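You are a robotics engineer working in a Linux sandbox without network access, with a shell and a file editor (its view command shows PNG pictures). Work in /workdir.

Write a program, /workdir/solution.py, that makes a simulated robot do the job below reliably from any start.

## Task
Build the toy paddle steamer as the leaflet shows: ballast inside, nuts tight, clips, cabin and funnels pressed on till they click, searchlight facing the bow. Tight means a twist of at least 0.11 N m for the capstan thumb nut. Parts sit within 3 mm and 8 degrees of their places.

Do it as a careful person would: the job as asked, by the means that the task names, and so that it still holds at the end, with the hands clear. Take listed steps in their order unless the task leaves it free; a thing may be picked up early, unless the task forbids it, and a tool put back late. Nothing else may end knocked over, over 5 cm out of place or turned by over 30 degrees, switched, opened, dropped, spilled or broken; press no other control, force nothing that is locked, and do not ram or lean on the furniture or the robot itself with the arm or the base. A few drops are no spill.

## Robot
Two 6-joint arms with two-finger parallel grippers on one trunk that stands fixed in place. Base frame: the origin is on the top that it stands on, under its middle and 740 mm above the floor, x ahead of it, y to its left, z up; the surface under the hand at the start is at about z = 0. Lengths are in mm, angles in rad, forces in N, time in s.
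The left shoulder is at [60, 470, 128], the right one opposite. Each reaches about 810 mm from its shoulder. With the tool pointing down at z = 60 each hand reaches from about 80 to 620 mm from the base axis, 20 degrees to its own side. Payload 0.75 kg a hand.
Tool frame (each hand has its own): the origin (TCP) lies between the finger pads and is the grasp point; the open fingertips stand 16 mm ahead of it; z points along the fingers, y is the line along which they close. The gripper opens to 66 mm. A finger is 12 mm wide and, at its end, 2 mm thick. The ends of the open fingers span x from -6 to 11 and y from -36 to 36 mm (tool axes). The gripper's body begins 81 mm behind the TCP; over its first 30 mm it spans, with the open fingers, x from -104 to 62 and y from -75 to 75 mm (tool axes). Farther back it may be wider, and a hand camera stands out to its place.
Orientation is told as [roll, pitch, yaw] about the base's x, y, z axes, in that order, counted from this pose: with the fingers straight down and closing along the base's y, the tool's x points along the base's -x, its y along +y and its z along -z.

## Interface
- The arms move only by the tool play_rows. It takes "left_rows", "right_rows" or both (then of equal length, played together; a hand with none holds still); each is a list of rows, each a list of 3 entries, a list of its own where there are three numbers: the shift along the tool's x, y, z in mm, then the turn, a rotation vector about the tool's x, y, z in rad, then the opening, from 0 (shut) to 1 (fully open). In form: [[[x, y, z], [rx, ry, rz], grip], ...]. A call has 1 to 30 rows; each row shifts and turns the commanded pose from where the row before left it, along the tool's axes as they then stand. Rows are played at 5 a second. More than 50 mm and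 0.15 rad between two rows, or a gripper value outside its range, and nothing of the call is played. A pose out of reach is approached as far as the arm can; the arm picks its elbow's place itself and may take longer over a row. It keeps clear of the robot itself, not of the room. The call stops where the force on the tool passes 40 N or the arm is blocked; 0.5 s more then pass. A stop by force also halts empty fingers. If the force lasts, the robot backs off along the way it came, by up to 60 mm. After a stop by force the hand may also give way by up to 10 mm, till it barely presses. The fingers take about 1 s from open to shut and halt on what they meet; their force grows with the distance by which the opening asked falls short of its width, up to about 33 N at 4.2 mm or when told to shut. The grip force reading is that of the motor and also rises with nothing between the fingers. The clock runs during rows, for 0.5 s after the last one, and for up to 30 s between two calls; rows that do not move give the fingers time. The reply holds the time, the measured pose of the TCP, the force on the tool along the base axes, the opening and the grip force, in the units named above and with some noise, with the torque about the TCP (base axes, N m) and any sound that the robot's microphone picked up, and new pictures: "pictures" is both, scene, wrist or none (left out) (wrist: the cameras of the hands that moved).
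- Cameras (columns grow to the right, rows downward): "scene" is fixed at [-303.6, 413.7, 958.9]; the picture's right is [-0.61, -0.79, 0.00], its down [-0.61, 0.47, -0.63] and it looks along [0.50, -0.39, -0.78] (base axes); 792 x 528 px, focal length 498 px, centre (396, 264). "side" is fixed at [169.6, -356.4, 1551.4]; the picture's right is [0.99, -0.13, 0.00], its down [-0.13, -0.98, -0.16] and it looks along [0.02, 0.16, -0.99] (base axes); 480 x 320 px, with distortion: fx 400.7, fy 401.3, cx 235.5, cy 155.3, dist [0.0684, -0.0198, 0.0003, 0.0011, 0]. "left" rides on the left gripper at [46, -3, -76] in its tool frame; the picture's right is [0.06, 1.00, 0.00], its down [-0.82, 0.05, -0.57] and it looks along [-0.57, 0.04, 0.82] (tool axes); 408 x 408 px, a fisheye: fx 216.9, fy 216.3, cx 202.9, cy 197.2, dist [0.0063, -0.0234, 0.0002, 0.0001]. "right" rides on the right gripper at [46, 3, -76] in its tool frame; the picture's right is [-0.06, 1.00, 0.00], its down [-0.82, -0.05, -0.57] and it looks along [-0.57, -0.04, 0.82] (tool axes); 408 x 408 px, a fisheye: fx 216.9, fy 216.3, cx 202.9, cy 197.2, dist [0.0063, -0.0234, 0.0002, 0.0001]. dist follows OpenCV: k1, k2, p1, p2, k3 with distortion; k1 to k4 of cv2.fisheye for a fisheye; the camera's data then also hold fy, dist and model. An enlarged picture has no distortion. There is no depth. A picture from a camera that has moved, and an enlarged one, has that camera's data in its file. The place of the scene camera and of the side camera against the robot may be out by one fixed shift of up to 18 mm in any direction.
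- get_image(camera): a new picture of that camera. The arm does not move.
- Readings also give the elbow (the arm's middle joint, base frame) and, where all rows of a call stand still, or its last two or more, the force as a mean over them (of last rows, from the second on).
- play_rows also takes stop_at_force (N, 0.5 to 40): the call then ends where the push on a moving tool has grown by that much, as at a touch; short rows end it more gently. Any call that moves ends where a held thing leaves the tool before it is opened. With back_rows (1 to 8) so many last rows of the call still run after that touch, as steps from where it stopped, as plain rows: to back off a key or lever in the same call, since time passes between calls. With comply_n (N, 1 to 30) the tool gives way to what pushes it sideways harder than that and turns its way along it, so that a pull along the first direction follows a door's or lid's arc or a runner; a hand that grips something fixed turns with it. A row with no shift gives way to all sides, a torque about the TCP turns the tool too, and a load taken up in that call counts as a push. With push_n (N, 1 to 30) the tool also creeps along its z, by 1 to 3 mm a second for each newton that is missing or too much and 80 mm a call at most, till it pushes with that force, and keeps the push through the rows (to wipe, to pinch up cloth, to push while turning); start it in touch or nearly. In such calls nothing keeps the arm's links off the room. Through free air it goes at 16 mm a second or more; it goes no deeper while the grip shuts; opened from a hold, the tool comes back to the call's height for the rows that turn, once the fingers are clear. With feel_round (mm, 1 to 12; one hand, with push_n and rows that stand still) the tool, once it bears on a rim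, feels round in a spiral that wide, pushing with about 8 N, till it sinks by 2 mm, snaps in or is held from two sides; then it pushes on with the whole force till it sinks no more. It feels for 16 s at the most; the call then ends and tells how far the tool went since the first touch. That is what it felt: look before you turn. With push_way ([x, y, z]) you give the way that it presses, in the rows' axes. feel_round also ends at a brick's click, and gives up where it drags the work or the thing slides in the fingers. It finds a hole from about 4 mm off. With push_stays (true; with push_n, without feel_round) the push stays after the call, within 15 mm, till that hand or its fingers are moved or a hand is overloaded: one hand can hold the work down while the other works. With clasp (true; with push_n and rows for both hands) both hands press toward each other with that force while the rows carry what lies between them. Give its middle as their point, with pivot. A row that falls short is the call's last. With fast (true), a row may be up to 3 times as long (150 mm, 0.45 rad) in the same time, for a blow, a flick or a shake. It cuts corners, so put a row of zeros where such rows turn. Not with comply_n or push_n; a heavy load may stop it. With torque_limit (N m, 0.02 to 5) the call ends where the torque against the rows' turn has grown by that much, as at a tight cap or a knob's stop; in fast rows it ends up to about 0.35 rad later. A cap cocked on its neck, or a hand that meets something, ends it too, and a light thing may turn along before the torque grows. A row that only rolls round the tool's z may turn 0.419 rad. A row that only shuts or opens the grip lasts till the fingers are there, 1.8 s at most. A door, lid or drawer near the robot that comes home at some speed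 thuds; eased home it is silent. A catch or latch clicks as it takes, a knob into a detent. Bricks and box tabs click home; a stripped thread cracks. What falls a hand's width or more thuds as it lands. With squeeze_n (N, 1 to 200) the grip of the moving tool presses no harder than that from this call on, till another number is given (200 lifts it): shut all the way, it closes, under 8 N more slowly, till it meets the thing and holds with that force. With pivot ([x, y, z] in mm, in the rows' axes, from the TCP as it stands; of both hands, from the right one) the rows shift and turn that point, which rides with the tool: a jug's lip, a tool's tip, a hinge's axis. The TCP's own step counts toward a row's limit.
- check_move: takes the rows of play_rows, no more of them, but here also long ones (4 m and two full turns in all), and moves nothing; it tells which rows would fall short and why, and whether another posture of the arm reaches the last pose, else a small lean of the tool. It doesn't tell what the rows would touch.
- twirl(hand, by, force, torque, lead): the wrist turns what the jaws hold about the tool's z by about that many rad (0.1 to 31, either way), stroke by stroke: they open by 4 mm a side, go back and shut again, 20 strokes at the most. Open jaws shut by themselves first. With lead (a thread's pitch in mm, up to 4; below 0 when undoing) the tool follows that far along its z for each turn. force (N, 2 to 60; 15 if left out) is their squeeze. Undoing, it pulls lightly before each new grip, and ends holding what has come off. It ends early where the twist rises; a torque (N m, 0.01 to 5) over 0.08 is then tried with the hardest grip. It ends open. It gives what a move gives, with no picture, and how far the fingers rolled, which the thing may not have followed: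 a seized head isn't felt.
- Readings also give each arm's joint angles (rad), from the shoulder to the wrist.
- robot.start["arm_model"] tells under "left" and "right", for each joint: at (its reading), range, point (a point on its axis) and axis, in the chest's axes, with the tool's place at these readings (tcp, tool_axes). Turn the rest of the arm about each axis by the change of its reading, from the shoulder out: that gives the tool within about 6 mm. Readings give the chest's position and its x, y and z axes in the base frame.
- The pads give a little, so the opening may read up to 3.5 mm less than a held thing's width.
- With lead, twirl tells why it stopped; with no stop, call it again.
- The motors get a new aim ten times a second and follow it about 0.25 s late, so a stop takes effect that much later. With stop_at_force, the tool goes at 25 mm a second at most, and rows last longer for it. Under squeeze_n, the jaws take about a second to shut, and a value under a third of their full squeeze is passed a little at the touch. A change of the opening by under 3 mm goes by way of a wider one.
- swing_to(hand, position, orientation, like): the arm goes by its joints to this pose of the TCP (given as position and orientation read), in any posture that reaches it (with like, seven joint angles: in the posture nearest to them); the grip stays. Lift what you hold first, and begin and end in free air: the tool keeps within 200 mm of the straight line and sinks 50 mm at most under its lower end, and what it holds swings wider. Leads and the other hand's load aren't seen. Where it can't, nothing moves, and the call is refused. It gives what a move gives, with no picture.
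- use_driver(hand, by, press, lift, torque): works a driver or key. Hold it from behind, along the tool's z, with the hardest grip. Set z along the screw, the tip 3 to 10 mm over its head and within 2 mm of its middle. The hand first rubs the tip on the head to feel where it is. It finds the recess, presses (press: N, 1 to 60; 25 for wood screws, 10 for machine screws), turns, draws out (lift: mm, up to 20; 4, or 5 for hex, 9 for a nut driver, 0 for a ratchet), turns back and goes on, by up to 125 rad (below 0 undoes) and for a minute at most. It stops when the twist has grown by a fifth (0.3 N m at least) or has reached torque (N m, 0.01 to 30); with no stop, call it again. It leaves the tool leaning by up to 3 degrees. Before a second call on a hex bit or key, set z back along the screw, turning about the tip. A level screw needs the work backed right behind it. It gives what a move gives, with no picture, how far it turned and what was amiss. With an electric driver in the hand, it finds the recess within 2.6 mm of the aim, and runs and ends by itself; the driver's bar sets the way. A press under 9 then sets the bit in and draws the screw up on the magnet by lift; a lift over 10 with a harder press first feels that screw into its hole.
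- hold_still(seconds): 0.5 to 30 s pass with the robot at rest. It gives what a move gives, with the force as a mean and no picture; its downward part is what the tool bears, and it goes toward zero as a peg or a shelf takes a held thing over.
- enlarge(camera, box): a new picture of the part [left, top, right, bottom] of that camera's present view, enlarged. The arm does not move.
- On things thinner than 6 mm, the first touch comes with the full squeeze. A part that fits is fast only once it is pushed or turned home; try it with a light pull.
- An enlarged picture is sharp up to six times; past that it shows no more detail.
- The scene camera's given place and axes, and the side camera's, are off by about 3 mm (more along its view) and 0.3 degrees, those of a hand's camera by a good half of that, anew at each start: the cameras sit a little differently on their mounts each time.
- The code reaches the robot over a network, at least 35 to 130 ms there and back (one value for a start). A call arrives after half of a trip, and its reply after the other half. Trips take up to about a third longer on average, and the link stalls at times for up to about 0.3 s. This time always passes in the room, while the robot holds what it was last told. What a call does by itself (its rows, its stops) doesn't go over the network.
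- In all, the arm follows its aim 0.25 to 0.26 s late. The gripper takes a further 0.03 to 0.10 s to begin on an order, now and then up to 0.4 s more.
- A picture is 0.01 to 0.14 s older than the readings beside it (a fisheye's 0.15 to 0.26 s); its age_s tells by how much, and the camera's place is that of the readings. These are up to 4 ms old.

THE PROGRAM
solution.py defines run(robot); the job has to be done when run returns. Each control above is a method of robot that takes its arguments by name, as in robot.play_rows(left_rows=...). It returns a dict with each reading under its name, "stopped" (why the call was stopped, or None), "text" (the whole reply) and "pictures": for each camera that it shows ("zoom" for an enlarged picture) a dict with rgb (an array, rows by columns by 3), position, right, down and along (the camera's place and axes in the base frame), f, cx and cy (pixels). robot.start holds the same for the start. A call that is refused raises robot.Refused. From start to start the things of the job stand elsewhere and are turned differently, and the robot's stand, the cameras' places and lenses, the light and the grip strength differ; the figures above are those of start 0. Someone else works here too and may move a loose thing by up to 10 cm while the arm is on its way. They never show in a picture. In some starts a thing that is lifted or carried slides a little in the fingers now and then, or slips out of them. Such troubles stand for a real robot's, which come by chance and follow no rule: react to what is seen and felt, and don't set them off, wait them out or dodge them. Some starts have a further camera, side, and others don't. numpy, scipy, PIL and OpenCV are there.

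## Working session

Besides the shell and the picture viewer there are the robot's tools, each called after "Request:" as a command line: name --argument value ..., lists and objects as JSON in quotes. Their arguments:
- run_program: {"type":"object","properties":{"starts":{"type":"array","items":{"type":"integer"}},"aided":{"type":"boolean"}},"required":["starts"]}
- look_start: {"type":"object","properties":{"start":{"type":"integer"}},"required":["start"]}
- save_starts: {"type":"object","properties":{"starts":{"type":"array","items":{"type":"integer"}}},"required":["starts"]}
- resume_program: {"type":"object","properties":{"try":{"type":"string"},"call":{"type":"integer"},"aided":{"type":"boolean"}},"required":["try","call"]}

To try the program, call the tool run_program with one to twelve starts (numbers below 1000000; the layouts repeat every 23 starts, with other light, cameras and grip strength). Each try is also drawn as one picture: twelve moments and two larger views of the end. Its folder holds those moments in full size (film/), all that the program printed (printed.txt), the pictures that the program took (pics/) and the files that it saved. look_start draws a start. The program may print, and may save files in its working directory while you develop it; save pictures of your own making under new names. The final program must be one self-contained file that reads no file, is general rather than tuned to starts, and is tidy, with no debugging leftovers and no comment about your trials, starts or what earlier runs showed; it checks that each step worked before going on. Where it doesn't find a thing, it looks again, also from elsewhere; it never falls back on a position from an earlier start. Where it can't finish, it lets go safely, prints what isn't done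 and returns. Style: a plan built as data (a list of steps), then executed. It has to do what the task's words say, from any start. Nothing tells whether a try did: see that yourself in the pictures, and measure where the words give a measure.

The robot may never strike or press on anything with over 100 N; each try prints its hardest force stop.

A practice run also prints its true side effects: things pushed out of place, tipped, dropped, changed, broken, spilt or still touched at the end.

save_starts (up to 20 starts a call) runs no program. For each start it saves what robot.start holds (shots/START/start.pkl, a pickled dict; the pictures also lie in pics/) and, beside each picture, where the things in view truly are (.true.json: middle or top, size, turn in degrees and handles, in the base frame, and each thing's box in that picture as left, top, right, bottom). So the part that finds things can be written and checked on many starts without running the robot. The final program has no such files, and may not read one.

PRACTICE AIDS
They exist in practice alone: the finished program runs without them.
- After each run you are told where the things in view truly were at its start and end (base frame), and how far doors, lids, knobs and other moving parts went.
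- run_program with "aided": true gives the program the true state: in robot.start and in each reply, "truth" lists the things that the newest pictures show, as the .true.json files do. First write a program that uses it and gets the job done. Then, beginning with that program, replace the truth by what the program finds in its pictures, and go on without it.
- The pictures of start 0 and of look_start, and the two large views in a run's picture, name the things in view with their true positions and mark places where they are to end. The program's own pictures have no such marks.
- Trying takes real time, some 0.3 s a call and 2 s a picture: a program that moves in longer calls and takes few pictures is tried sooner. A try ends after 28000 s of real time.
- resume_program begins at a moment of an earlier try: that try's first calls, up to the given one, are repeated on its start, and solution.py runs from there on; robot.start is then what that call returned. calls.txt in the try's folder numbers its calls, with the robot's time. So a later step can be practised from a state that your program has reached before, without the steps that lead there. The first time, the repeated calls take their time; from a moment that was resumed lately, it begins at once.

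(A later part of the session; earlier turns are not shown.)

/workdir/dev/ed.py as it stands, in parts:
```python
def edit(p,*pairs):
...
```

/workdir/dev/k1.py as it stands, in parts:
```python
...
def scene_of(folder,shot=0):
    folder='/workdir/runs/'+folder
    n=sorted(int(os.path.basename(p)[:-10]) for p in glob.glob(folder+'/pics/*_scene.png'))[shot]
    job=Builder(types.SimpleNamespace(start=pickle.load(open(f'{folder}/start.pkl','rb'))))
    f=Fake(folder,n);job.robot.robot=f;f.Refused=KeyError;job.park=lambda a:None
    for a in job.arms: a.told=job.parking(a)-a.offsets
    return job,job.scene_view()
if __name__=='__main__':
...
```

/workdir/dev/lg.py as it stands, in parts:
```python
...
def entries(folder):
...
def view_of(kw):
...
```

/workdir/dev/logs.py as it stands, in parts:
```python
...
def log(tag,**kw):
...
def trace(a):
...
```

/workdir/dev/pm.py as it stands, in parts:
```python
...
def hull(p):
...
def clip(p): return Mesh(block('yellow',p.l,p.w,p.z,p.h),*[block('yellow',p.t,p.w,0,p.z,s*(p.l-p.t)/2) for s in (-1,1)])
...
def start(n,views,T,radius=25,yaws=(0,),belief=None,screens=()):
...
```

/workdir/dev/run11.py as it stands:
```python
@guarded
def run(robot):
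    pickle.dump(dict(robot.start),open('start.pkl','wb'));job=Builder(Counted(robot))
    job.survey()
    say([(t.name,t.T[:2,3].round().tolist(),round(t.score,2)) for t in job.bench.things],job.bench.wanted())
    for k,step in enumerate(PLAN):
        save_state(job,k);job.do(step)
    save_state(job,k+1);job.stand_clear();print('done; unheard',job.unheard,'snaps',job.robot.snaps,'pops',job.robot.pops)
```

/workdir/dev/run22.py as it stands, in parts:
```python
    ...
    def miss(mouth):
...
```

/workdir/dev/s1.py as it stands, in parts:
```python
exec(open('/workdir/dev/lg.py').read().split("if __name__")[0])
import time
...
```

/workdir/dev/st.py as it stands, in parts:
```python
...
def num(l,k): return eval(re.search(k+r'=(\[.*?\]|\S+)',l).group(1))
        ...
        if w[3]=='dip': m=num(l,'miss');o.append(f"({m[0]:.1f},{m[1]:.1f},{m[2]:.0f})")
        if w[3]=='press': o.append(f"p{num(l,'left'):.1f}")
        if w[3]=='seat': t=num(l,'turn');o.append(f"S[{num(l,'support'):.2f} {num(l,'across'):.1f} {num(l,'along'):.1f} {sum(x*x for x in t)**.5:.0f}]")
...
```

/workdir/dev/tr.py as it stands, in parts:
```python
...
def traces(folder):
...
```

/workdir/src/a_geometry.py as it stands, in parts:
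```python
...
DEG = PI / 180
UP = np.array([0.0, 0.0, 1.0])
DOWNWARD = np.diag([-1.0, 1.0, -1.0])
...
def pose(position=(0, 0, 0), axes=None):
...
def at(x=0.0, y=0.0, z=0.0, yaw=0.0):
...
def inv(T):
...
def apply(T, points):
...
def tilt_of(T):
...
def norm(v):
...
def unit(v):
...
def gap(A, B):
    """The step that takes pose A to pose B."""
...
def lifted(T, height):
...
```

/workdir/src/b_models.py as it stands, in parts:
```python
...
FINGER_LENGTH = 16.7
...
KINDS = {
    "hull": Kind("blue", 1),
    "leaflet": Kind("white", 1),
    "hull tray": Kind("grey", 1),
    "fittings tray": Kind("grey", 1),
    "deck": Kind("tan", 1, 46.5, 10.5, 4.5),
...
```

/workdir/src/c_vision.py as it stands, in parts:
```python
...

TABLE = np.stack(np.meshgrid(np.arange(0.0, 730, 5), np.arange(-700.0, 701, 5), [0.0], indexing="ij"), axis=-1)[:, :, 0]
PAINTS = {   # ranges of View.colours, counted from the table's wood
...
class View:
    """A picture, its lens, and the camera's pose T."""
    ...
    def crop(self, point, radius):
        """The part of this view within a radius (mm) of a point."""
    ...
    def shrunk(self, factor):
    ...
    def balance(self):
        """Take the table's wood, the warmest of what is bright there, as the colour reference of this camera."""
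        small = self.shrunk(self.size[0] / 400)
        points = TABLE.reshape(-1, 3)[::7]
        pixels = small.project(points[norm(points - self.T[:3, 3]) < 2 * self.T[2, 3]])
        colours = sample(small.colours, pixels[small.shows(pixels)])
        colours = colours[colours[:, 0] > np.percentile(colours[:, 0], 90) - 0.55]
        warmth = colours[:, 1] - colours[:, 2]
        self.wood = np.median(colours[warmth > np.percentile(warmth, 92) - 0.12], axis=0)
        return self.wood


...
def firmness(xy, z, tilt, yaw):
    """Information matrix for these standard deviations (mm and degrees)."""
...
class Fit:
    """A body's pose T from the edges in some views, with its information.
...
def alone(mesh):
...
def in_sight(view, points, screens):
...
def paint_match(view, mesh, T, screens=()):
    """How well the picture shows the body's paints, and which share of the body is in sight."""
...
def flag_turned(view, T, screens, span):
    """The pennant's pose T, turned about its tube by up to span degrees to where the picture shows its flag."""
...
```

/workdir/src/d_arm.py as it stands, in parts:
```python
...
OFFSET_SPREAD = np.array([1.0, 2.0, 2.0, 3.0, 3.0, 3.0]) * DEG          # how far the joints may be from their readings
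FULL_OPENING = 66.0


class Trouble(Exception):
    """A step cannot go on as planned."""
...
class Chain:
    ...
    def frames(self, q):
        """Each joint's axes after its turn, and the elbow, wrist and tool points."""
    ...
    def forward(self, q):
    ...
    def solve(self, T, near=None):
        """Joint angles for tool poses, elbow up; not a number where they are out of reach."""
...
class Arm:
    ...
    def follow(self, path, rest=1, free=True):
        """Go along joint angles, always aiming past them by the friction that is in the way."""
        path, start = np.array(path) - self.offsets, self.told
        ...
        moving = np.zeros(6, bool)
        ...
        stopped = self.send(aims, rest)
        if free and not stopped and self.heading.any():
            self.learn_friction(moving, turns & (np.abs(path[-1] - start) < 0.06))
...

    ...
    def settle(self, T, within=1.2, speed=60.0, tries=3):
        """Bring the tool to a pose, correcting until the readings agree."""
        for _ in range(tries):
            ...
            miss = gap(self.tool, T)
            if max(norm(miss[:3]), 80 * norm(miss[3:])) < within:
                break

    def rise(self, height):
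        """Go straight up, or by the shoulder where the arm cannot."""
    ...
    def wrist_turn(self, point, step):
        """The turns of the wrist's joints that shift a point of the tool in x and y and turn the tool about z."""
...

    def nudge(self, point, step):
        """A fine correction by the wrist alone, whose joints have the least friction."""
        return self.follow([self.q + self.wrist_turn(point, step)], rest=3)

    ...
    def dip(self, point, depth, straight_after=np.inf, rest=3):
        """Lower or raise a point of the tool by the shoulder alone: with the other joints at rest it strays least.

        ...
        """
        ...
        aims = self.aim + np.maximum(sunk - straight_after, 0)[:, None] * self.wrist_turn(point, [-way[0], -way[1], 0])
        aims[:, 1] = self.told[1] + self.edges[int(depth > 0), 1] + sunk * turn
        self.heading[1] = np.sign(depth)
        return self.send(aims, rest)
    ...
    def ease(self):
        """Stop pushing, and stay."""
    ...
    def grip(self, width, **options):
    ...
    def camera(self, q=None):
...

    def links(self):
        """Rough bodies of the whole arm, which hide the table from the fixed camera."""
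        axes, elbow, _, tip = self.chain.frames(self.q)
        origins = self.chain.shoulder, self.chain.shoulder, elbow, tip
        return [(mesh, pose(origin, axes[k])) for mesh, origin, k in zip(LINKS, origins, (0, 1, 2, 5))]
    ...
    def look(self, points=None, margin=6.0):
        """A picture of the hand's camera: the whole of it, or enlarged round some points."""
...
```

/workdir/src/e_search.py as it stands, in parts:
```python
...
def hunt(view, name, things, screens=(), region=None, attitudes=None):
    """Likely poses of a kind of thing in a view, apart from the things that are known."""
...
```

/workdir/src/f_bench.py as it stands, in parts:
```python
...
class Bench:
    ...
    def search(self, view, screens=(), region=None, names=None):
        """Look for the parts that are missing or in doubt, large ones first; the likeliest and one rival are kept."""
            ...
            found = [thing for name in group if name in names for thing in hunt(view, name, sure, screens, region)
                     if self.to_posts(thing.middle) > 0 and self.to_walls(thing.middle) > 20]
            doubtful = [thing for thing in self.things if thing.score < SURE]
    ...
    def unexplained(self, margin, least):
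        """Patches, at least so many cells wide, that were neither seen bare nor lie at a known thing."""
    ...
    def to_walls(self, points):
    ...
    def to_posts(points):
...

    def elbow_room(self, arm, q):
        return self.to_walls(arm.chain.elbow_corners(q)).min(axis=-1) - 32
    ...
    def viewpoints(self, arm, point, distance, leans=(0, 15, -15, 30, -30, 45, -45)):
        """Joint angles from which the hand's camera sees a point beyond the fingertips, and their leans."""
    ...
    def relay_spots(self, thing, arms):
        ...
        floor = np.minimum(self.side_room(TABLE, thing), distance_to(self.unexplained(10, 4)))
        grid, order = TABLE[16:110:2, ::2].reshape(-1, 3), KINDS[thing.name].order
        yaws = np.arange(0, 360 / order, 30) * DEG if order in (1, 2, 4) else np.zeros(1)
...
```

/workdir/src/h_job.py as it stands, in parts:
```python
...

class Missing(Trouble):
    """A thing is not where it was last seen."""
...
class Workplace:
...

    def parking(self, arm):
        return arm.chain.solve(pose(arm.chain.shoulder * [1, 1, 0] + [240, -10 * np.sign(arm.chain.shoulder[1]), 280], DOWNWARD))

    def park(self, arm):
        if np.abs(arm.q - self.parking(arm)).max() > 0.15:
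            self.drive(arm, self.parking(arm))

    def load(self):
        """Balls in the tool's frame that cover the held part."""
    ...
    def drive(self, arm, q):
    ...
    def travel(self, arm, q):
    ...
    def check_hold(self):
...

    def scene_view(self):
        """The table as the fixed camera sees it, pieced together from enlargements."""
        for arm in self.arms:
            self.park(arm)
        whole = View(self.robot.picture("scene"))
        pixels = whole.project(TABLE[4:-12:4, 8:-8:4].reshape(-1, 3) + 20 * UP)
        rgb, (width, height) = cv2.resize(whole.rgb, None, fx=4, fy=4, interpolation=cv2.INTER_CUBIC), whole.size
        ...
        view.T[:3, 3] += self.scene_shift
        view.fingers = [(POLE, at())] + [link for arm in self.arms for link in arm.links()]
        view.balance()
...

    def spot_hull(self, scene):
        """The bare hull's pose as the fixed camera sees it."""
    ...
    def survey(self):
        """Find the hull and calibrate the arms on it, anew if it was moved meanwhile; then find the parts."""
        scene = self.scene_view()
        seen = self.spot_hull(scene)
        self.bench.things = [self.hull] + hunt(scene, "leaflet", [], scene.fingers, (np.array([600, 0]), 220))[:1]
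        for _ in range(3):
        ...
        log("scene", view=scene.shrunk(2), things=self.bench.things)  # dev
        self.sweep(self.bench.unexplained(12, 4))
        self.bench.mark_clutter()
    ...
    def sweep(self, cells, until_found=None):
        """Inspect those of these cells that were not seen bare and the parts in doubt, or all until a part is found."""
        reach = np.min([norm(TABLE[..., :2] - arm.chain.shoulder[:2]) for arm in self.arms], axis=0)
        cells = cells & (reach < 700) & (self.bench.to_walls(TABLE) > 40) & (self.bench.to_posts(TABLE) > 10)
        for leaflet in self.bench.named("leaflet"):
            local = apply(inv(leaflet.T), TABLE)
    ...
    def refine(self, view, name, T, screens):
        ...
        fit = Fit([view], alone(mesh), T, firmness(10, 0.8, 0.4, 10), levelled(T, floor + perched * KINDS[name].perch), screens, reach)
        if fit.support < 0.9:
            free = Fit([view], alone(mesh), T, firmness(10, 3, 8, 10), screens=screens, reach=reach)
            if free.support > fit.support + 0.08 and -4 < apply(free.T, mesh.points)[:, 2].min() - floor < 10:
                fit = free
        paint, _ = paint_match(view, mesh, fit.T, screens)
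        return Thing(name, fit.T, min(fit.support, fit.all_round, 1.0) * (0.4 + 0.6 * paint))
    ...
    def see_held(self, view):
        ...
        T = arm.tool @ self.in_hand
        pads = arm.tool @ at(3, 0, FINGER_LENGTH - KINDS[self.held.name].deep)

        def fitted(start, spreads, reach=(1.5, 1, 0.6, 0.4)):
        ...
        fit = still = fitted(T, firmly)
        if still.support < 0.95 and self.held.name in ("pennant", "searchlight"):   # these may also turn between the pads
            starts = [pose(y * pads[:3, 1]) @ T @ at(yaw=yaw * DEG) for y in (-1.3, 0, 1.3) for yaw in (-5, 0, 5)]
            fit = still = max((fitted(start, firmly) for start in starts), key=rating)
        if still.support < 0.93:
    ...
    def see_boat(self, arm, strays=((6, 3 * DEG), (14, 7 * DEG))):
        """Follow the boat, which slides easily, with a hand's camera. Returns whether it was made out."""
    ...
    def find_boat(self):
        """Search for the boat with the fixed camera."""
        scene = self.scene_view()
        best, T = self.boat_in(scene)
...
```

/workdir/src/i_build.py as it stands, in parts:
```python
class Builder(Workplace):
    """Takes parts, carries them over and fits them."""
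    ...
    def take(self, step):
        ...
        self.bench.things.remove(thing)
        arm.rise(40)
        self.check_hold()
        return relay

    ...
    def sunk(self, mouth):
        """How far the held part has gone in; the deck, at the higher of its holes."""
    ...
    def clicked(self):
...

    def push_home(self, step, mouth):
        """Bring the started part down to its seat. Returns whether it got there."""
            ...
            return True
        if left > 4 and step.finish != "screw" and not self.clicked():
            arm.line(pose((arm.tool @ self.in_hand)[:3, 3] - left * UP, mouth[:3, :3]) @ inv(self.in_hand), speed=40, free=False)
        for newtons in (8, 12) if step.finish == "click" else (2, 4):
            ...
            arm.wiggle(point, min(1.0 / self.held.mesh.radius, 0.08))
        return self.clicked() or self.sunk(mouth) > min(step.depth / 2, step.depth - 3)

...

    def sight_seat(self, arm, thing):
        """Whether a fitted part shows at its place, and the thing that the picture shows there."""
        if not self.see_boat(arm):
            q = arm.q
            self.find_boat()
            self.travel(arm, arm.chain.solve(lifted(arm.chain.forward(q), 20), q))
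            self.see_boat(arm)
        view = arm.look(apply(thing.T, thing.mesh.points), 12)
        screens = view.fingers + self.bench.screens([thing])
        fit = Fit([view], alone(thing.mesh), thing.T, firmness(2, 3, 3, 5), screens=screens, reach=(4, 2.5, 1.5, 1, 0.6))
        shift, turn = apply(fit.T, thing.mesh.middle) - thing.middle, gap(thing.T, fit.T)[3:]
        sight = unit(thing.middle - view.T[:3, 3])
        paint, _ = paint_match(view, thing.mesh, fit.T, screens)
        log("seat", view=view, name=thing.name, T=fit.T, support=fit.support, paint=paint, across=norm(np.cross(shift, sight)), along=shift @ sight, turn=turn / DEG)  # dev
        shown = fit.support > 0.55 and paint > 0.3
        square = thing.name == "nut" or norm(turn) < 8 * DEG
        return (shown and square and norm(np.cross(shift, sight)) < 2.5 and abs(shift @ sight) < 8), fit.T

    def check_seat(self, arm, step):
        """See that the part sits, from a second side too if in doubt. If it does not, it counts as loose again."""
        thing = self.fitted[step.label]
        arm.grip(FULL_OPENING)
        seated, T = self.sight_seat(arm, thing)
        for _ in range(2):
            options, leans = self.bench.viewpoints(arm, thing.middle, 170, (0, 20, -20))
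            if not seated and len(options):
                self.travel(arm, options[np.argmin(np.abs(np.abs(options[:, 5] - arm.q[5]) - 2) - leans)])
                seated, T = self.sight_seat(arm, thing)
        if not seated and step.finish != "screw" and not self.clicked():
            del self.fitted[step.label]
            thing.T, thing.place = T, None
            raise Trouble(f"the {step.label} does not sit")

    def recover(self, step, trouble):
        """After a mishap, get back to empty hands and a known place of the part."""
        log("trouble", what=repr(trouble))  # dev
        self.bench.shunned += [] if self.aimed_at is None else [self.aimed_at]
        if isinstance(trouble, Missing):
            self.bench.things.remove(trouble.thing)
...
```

View /workdir/pics/m.png

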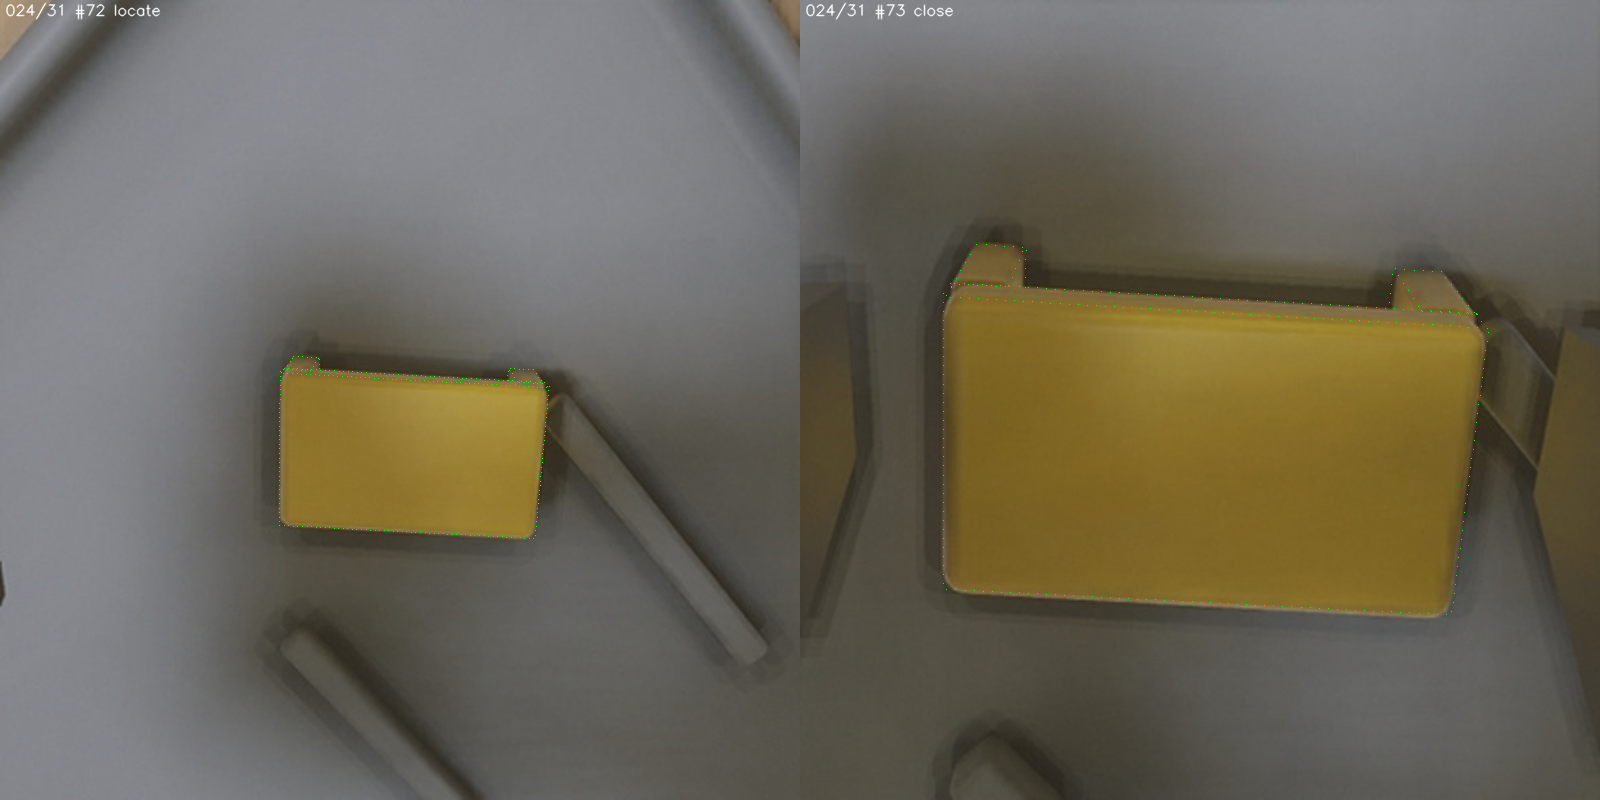

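```bash
cd /workdir; python3 - <<'EOF'
import sys,glob,os;sys.path.insert(0,'/workdir/dev')
from tr import *
F=[]
for f in glob.glob('runs/02[34]_start*/trace.pkl'):
    es=traces(f.split('/')[1])
    for a,e in zip(es,es[1:]):
        if e['aim'] is not None and a['side']==e['side'] and e['tool'][2,3]>165 and e['tool'][2,3]<a['tool'][2,3]-1: F.append([np.linalg.norm(e['tool'][:2,3]-[60,470*(1 if e['side']=='left' else -1)]),e['force'][2]])
F=np.array(F)
for lo,hi in((0,250),(250,330),(330,450),(450,800)):
    m=(F[:,0]>lo)&(F[:,0]<=hi);print(lo,hi,m.sum(),np.percentile(F[m,1],[50,90,99,100]))
EOF
```

```text
0 250 171 [2.03 3.52 4.66 4.89]
250 330 160 [1.5  3.49 3.78 3.88]
330 450 226 [0.44 3.59 8.61 8.98]
450 800 520 [-3.26  3.73  7.13 10.43]
```

```bash
cd /workdir; cat > /tmp/e2.py <<'EOF'
import sys;sys.path.insert(0,'/workdir/dev')
from ed import edit
edit('src/c_vision.py',
 ('np.arange(0.0, 730, 5)','np.arange(-120.0, 730, 5)'),
 ('points = TABLE.reshape(-1, 3)[::7]','points = TABLE[TABLE[..., 0] >= 0][::7]'))
edit('src/d_arm.py',
 ('FULL_OPENING = 66.0\n','FULL_OPENING = 66.0\nBEARING = 14.0   # N of upward force that friction alone does not show\n'),
 ('        if free and not stopped and self.heading.any():','        if free and not stopped and self.heading.any() and self.force[2] < BEARING:'),
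 ('correcting until the readings agree."""','correcting until the readings agree or it bears on something."""'),
 ('''            if max(norm(miss[:3]), 80 * norm(miss[3:])) < within:
                break
''','''            if self.force[2] > BEARING:
                return self.ease()
            if max(norm(miss[:3]), 80 * norm(miss[3:])) < within:
                break
'''),
 ('def nudge(self, point, step):','def nudge(self, point, step, free=True):'),
 ('self.wrist_turn(point, step)], rest=3)','self.wrist_turn(point, step)], 3, free)'),
 ('''        aims[:, 1] = self.told[1] + self.edges[int(depth > 0), 1] + sunk * turn
''','''        edge = self.told[1] + self.edges[int(depth > 0), 1]
        aims[:, 1] = (max(edge, self.aim[1]) if depth > 0 else edge) + sunk * turn
'''))
edit('src/f_bench.py',
 ('''if self.to_posts(thing.middle) > 0 and self.to_walls(thing.middle) > 20]''','''if self.on_table(thing.middle, 20, 0)]'''),
 ('''    def elbow_room(''','''    def on_table(self, points, from_walls, from_posts):
        return (self.to_walls(points) > from_walls) & (self.to_posts(points) > from_posts) & (points[..., 0] > self.walls[0, 0])

    def elbow_room('''),
 ('TABLE[16:110:2, ::2]','TABLE[40:134:2, ::2]'))
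edit('src/h_job.py',
 (('    def parking(','    def park('),'''    def parking(self, arm, reach=240):
        return arm.chain.solve(pose(arm.chain.shoulder * [1, 1, 0] + [reach, -10 * np.sign(arm.chain.shoulder[1]), 280], DOWNWARD))

'''),
 ('''    def park(self, arm):
        if np.abs(arm.q - self.parking(arm)).max() > 0.15:
            self.drive(arm, self.parking(arm))
''','''    def park(self, arm, reach=240):
        if np.abs(arm.q - self.parking(arm, reach)).max() > 0.15:
            self.drive(arm, self.parking(arm, reach))

    def make_way(self, middle, radius):
        """Park both arms where they hide least of a round patch from the fixed camera."""
        fixed, patch = View(self.robot.start["pictures"]["scene"]), TABLE[norm(TABLE - middle * [1, 1, 0]) < radius][::9] + 30 * UP
        for arm in self.arms:
            self.park(arm, max((240, 330, 420), key=lambda reach: in_sight(
                fixed, patch, arm.links(self.parking(arm, reach))).mean() - reach / 3000))
'''),
 ('''    def scene_view(self):
        """The table as the fixed camera sees it, pieced together from enlargements."""
        for arm in self.arms:
            self.park(arm)
''','''    def scene_view(self, middle=np.array([320, 0, 0]), radius=240):
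        """The table as the fixed camera sees it, pieced together from enlargements."""
        self.make_way(middle, radius)
'''),
 ('TABLE[4:-12:4, 8:-8:4]','TABLE[12:-12:4, 8:-8:4]'),
 ('for link in arm.links()]','for link in arm.links(arm.q)]'),
 ('''        cells = cells & (reach < 700) & (self.bench.to_walls(TABLE) > 40) & (self.bench.to_posts(TABLE) > 10)
''','''        cells = cells & (reach < 700) & self.bench.on_table(TABLE, 40, 10)
'''),
 ('self.sweep(self.bench.unexplained(12, 4))','self.sweep(self.bench.unexplained(12, 4) & (TABLE[..., 0] >= 0))'),
 ('''        if fit.support < 0.9:
            free = Fit([view], alone(mesh), T, firmness(10, 3, 8, 10), screens=screens, reach=reach)
            if free.support > fit.support + 0.08 and -4 < apply(free.T, mesh.points)[:, 2].min() - floor < 10:
                fit = free
''','''        if fit.support < 0.9 or T[2, 3] > ABOARD:
            free = Fit([view], alone(mesh), T, firmness(10, 3, 8, 10), screens=screens, reach=reach)
            if free.support > fit.support + 0.08 and (T[2, 3] > ABOARD or -4 < apply(free.T, mesh.points)[:, 2].min() - floor < 10):
                fit = free
'''),
 ('class Missing(Trouble):','ABOARD = 20.0   # a part higher than this is on the boat, where it may be perched on anything\n\n\nclass Missing(Trouble):'),
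 ('''            scene = self.scene_view()
            self.bench.search(scene, scene.fingers, names=[name])''','''            scene = self.scene_view() if near is None else self.scene_view(near, 130)
            self.bench.search(scene, scene.fingers, names=[name])'''),
 ('''        pads = arm.tool @ at(3, 0, FINGER_LENGTH - KINDS[self.held.name].deep)
''','''        if self.held.name == "pennant":
            T = flag_turned(view, T, view.fingers, 70)
        pads = arm.tool @ at(3, 0, FINGER_LENGTH - KINDS[self.held.name].deep)
'''),
 ('''        if still.support < 0.95 and self.held.name in ("pennant", "searchlight"):   # these may also turn between the pads
            starts = [pose(y * pads[:3, 1]) @ T @ at(yaw=yaw * DEG) for y in (-1.3, 0, 1.3) for yaw in (-5, 0, 5)]
''','''        if still.support < 0.95 and self.held.name in ROLLS:
            starts = [pose(y * pads[:3, 1]) @ T @ at(yaw=yaw * DEG) for y in (-1.3, 0, 1.3) for yaw in ROLLS[self.held.name]]
'''),
 ('ABOARD = 20.0','ROLLS = {"pennant": (-5, 0, 5), "searchlight": range(-30, 31, 6)}   # turns to try for parts that roll between the pads\nABOARD = 20.0'),
 ('''        """Search for the boat with the fixed camera."""
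        scene = self.scene_view()''','''        """Search for the boat with the fixed camera."""
        scene = self.scene_view(self.hull.middle, 180)'''),
)
edit('src/d_arm.py',
 ('def links(self):','def links(self, q):'),
 ('''        axes, elbow, _, tip = self.chain.frames(self.q)
        origins''','''        axes, elbow, _, tip = self.chain.frames(q)
        origins'''))
edit('src/i_build.py',
 ('        arm.rise(40)\n        self.check_hold()\n        return relay','        arm.rise(max(40, step.depth + 15 if thing.T[2, 3] > ABOARD else 0))\n        self.check_hold()\n        return relay'),
 ('''    def push_home(''','''    def ease_in(self, step, mouth):
        """Let a started snap fit down by the shoulder; a clip, which can stray along the axle, is kept over its fork."""
        arm = self.holder
        for _ in range(4):
            part, left = arm.tool @ self.in_hand, step.depth - self.sunk(mouth)
            astray = gap(part, mouth)[:3] @ mouth[:3, 1]
            log("ease", left=left, astray=astray, force=arm.force)  # dev
            if self.clicked() or left < 0 or arm.force[2] > BEARING:
                break
            if step.name == "clip" and abs(astray) > 0.7:
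                arm.nudge(part[:3, 3], 0.7 * astray * np.r_[mouth[:2, 1], 0], free=False)
            arm.dip(part[:3, 3], np.clip(left + 0.5, 1.5, 3), straight_after=0)

    def push_home('''),
 ('''        if left > 4 and step.finish != "screw" and not self.clicked():
''','''        if step.finish == "click":
            self.ease_in(step, mouth)
        elif left > 4 and step.finish == "lay":
'''),
 ('''        return self.clicked() or self.sunk(mouth) > min(step.depth / 2, step.depth - 3)''',
  '''        return self.clicked() or (step.name != "clip" and self.sunk(mouth) > min(step.depth / 2, step.depth - 3))'''),
 (('    def sight_seat(','    def recover('),'''    def sight_seat(self, arm, thing):
        """Whether a fitted part shows at its place; how well it shows, and in which pose."""
        if not self.see_boat(arm):
            q = arm.q
            self.find_boat()
            self.travel(arm, arm.chain.solve(lifted(arm.chain.forward(q), 20), q))
            self.see_boat(arm)
        view = arm.look(apply(thing.T, thing.mesh.points), 12)
        screens = view.fingers + self.bench.screens([thing])
        guess = flag_turned(view, thing.T, screens, 90) if thing.name == "pennant" else thing.T
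        fit = max((Fit([view], alone(thing.mesh), guess @ at(yaw=yaw * DEG), firmness(2, 3, 3, 5), screens=screens,
                       reach=(4, 2.5, 1.5, 1, 0.6)) for yaw in ROLLS.get(thing.name, [0])), key=lambda fit: fit.support)
        shift, turn = apply(fit.T, thing.mesh.middle) - thing.middle, gap(thing.T, fit.T)[3:]
        sight = unit(thing.middle - view.T[:3, 3])
        paint, _ = paint_match(view, thing.mesh, fit.T, screens)
        log("seat", view=view, name=thing.name, T=fit.T, support=fit.support, paint=paint, across=norm(np.cross(shift, sight)), along=shift @ sight, turn=turn / DEG)  # dev
        shown = fit.support > 0.55 and paint > 0.3
        square = thing.name == "nut" or (norm(turn) < 8 * DEG and (thing.name not in ROLLS or abs(turn[2]) < 6 * DEG))
        seated = shown and square and norm(np.cross(shift, sight)) < 2.5 and abs(shift @ sight) < 8
        return seated, fit.support * paint - 0.01 * norm(shift), inv(self.hull.T) @ fit.T

    def check_seat(self, arm, step):
        """See that the part sits, from other sides too if in doubt. If it does not, it counts as loose again."""
        thing = self.fitted[step.label]
        arm.grip(FULL_OPENING)
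        sightings = [self.sight_seat(arm, thing)]
        for _ in range(2):
            options, leans = self.bench.viewpoints(arm, thing.middle, 170, (0, 20, -20))
            if not sightings[-1][0] and len(options):
                self.travel(arm, options[np.argmin(np.abs(np.abs(options[:, 5] - arm.q[5]) - 2) - leans)])
                sightings.append(self.sight_seat(arm, thing))
        seated, _, place = max(sightings, key=lambda sighting: sighting[:2])
        if not seated and step.finish != "screw" and not self.clicked():
            del self.fitted[step.label]
            thing.T, thing.place = self.hull.T @ place, None
            raise Trouble(f"the {step.label} does not sit")

'''))
EOF
python3 /tmp/e2.py; grep -n "tilt_of" src/*.py; sed -n '/^def tilt_of/,+4p' src/a_geometry.py; grep -n "links()" src/*.py dev/*.py; cat src/g_survey.py
```

```text
src/a_geometry.py:51:def tilt_of(T):
def tilt_of(T):
    return np.arccos(np.clip(T[2, 2], -1, 1))


def wrap(angle, period=2 * PI):
dev/k2.py:11:        out.append(1-in_sight(v,grid,arm.links()).mean())


# ---------------------------------------------------------------- survey and calibration

class Calibration:
    """The arms' joint offsets and the hull's pose that best explain what the hands' cameras saw of the hull."""

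    def __init__(self, arms, hull):
        self.arms, self.hull, self.guess = arms, hull, hull.T
        self.sightings, self.unknowns = [], np.zeros(6 * len(arms) + 3)
        self.mounts = {arm: firmness(1.5, 1.5, 0.15, 0.15) for arm in arms}

    def fit_mount(self, arm, view):
        """Where the camera sits on the hand, from the open fingertips in its picture."""
        tips = [(mesh, inv(arm.mount) @ at(y=side * FULL_OPENING / 2)) for mesh, side in zip(FINGERTIPS, (1, -1))]
        view = copy.copy(view)
        view.T = arm.mount
        fit = Fit([view], tips, arm.mount, self.mounts[arm], reach=(4, 3, 2, 1, 0.7))
        if fit.support > 0.8:
            arm.mount = arm.mount @ inv(fit.T) @ arm.mount
            self.mounts[arm] = self.mounts[arm] + fit.information * 0.2

    def add(self, arm, view):
        """Take in a picture of the hull, if the hull shows clearly in it."""
        self.fit_mount(arm, view)
        view.T = arm.camera(view.told + arm.offsets)
        view.balance()
        rated = []
        for spread in (0, 4, 8):
            for x, y in circle(spread * DEG, 1 + 2 * spread):
                start = view.T @ pose(axes=rot([x, y, 0])) @ inv(view.T) @ self.hull.T
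                fit = Fit([view], alone(self.hull.mesh), start, firmness(40, 20, 6, 10), screens=view.fingers,
                          reach=(14, 10, 7, 5, 3, 2, 1.5), count=250)
                paint, share = paint_match(view, self.hull.mesh, fit.T, view.fingers)
                rated.append((min(fit.support, paint + 0.2) * (share > 0.3 and fit.seen >= 100), fit))
            score, fit = max(rated, key=lambda item: item[0])
            if score > 0.8:
                break
        log("sighting", score=score, support=fit.support, paint=paint_match(view, self.hull.mesh, fit.T, view.fingers), spread=spread)  # dev
        if score < 0.7:
            return False
        lever = np.linalg.inv(np.eye(6) + np.pad(np.cross(np.eye(3), view.T[:3, 3] - fit.T[:3, 3]), ((0, 3), (3, 0))))
        spread = 3 * lever @ np.linalg.inv(fit.information + firmness(40, 20, 6, 10)) @ lever.T
        spread += np.linalg.inv(firmness(0.5, 0.5, 0.15, 0.15))
        self.sightings.append((arm, view.told, inv(fit.T) @ view.T, np.linalg.inv(np.linalg.cholesky(spread))))
        self.solve()
        if np.any(np.abs(arm.offsets) > 4 * OFFSET_SPREAD):
            self.sightings.pop()
            self.solve()
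            return False
        return True

    def misses(self, unknowns):
        hull = nudged(self.guess, np.r_[unknowns[-3:-1], 0, 0, 0, unknowns[-1]])
        offsets = dict(zip(self.arms, unknowns[:-3].reshape(-1, 6)))
        misses = [weigh @ gap(hull @ camera, arm.camera(told + offsets[arm])) for arm, told, camera, weigh in self.sightings]
        misses = [miss / (1 + np.mean(miss ** 2) / 9) ** 0.25 for miss in misses]
        return np.concatenate(misses + [unknowns / np.r_[np.tile(OFFSET_SPREAD, len(self.arms)), 12, 12, 0.5 * DEG]])

    def solve(self):
        self.unknowns = least_squares(self.misses, self.unknowns, x_scale="jac").x
        self.hull.T = nudged(self.guess, np.r_[self.unknowns[-3:-1], 0, 0, 0, self.unknowns[-1]])
        for arm, offsets in zip(self.arms, self.unknowns[:-3].reshape(-1, 6)):
            arm.offsets = offsets
```

```bash
cd /workdir; cat > /tmp/e3.py <<'EOF'
import sys;sys.path.insert(0,'/workdir/dev')
from ed import edit
edit('src/a_geometry.py',('''def tilt_of(T):
    return np.arccos(np.clip(T[2, 2], -1, 1))


''',''))
edit('src/h_job.py',
 (('    def spot_hull(','        self.bench.things = [self.hull] + hunt'),'''    def spot_hull(self):
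        """A picture of the fixed camera that shows the bare hull, and the hull's pose in it."""
        for y, radius in (0, 240), (130, 120), (-130, 120):
            scene = self.scene_view(np.array([320, y, 0]), radius)
            for hull in hunt(scene, "hull", [], scene.fingers, (np.array([300, 0]), 280)):
                log("spot", score=hull.score, at=hull.T[:3, 3])  # dev
                if hull.score > 0.25:
                    return scene, Fit([scene.crop(hull.middle, 210).shrunk(1.5)], alone(hull.mesh), hull.T, firmness(20, 12, 0.3, 3),
                                      screens=scene.fingers, reach=(8, 5, 3, 2, 1.5)).T
        raise Trouble("the hull is not in sight")

    def survey(self):
        """Find the hull and calibrate the arms on it, anew if it was moved meanwhile; then find the parts."""
        scene, seen = self.spot_hull()
'''),
 ('''            scene = self.scene_view()
            seen = self.spot_hull(scene)
''','''            scene, seen = self.spot_hull()
'''),
 ('def scene_view(self, middle=np.array([320, 0, 0]), radius=240):','def scene_view(self, middle, radius):'),
 ('scene = self.scene_view() if near is None else self.scene_view(near, 130)','scene = self.scene_view(np.array([320, 0, 0]), 600) if near is None else self.scene_view(near, 130)'))
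edit('dev/k1.py',('job.park=lambda a:None','job.make_way=lambda *a:None'),('job.scene_view()','job.scene_view(0,0)'))
edit('dev/lg.py',('job.park=lambda a:None','job.make_way=lambda *a:None'),('job.scene_view()','job.scene_view(0,0)'))
edit('dev/st.py',("        if w[3]=='press'","        if w[3]=='ease': o.append(f\"e{num(l,'left'):.1f}/{num(l,'astray'):.1f}\")\n        if w[3]=='press'"))
EOF
python3 /tmp/e3.py; cat > /tmp/t.py <<'EOF'
import sys,types,pickle;sys.path.insert(0,'/workdir/dev')
from lg import *
for p in sorted(glob.glob('runs/02[34]_start*/start.pkl')):
    st=pickle.load(open(p,'rb'));job=Builder(types.SimpleNamespace(start=st));out=[];job.park=lambda a,r:out.append(r)
    job.make_way(np.array([320,0,0]),240)
    e=[kw for tag,kw in entries(p.split('/')[1])[:60] if tag=='scene'];s=None
    if e:
        v=view_of(e[0]);s=[round(h.score,2) for h in hunt(v,'hull',[],[],(np.array([300,0]),280))[:2]]
    print(p.split('/')[1],View(st['pictures']['scene']).T[:3,3].round(),out,s)
EOF
python3 /tmp/t.py; python3 dev/build.py dev/logs.py dev/run11.py
```

```text
023_start11 [-240.  500.  813.] [240, 240] [0.69, 0.07]
023_start12 [ 465.  226. 1526.] [240, 240] [0.61]
023_start14 [-275.  442.  971.] [240, 240] [0.74, 0.12]
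023_start15 [ -90.  534. 1008.] [240, 240] [0.75]
023_start16 [-361.  673.  769.] [420, 240] [0.54, 0.14]
023_start17 [-208.  561.  952.] [240, 240] [0.73, 0.06]
023_start18 [ -97.  152. 1215.] [240, 240] [0.79, 0.12]
023_start9 [-148.  260. 1522.] [240, 240] [0.79]
024_start19 [  44.  -90. 1189.] [240, 240] [0.82]
024_start24 [ -81.  232. 1470.] [240, 240] [0.78]
024_start25 [-207.  593. 1261.] [240, 240] [0.75]
024_start26 [-288.  583.  837.] [240, 240] [0.39, 0.13]
024_start27 [ -44.  126. 1101.] [240, 240] [0.8]
024_start28 [-273.  522.  699.] [240, 240] [0.65, 0.13]
024_start29 [ -31.  280. 1127.] [240, 240] [0.78]
024_start30 [ -82. -116. 1189.] [240, 240] [0.86]
024_start31 [  27.  -90. 1189.] [240, 240] [0.88]
024_start33 [  55.   94. 1158.] [240, 240] [0.88]
024_start36 [-306.  664.  698.] [420, 240] None
024_start46 [-101.  -61. 1186.] [240, 240] [0.79]
2528 lines
```

```bash
cd /workdir; tar czf bak/src_025.tgz src dev
```

```text
(no output)
```

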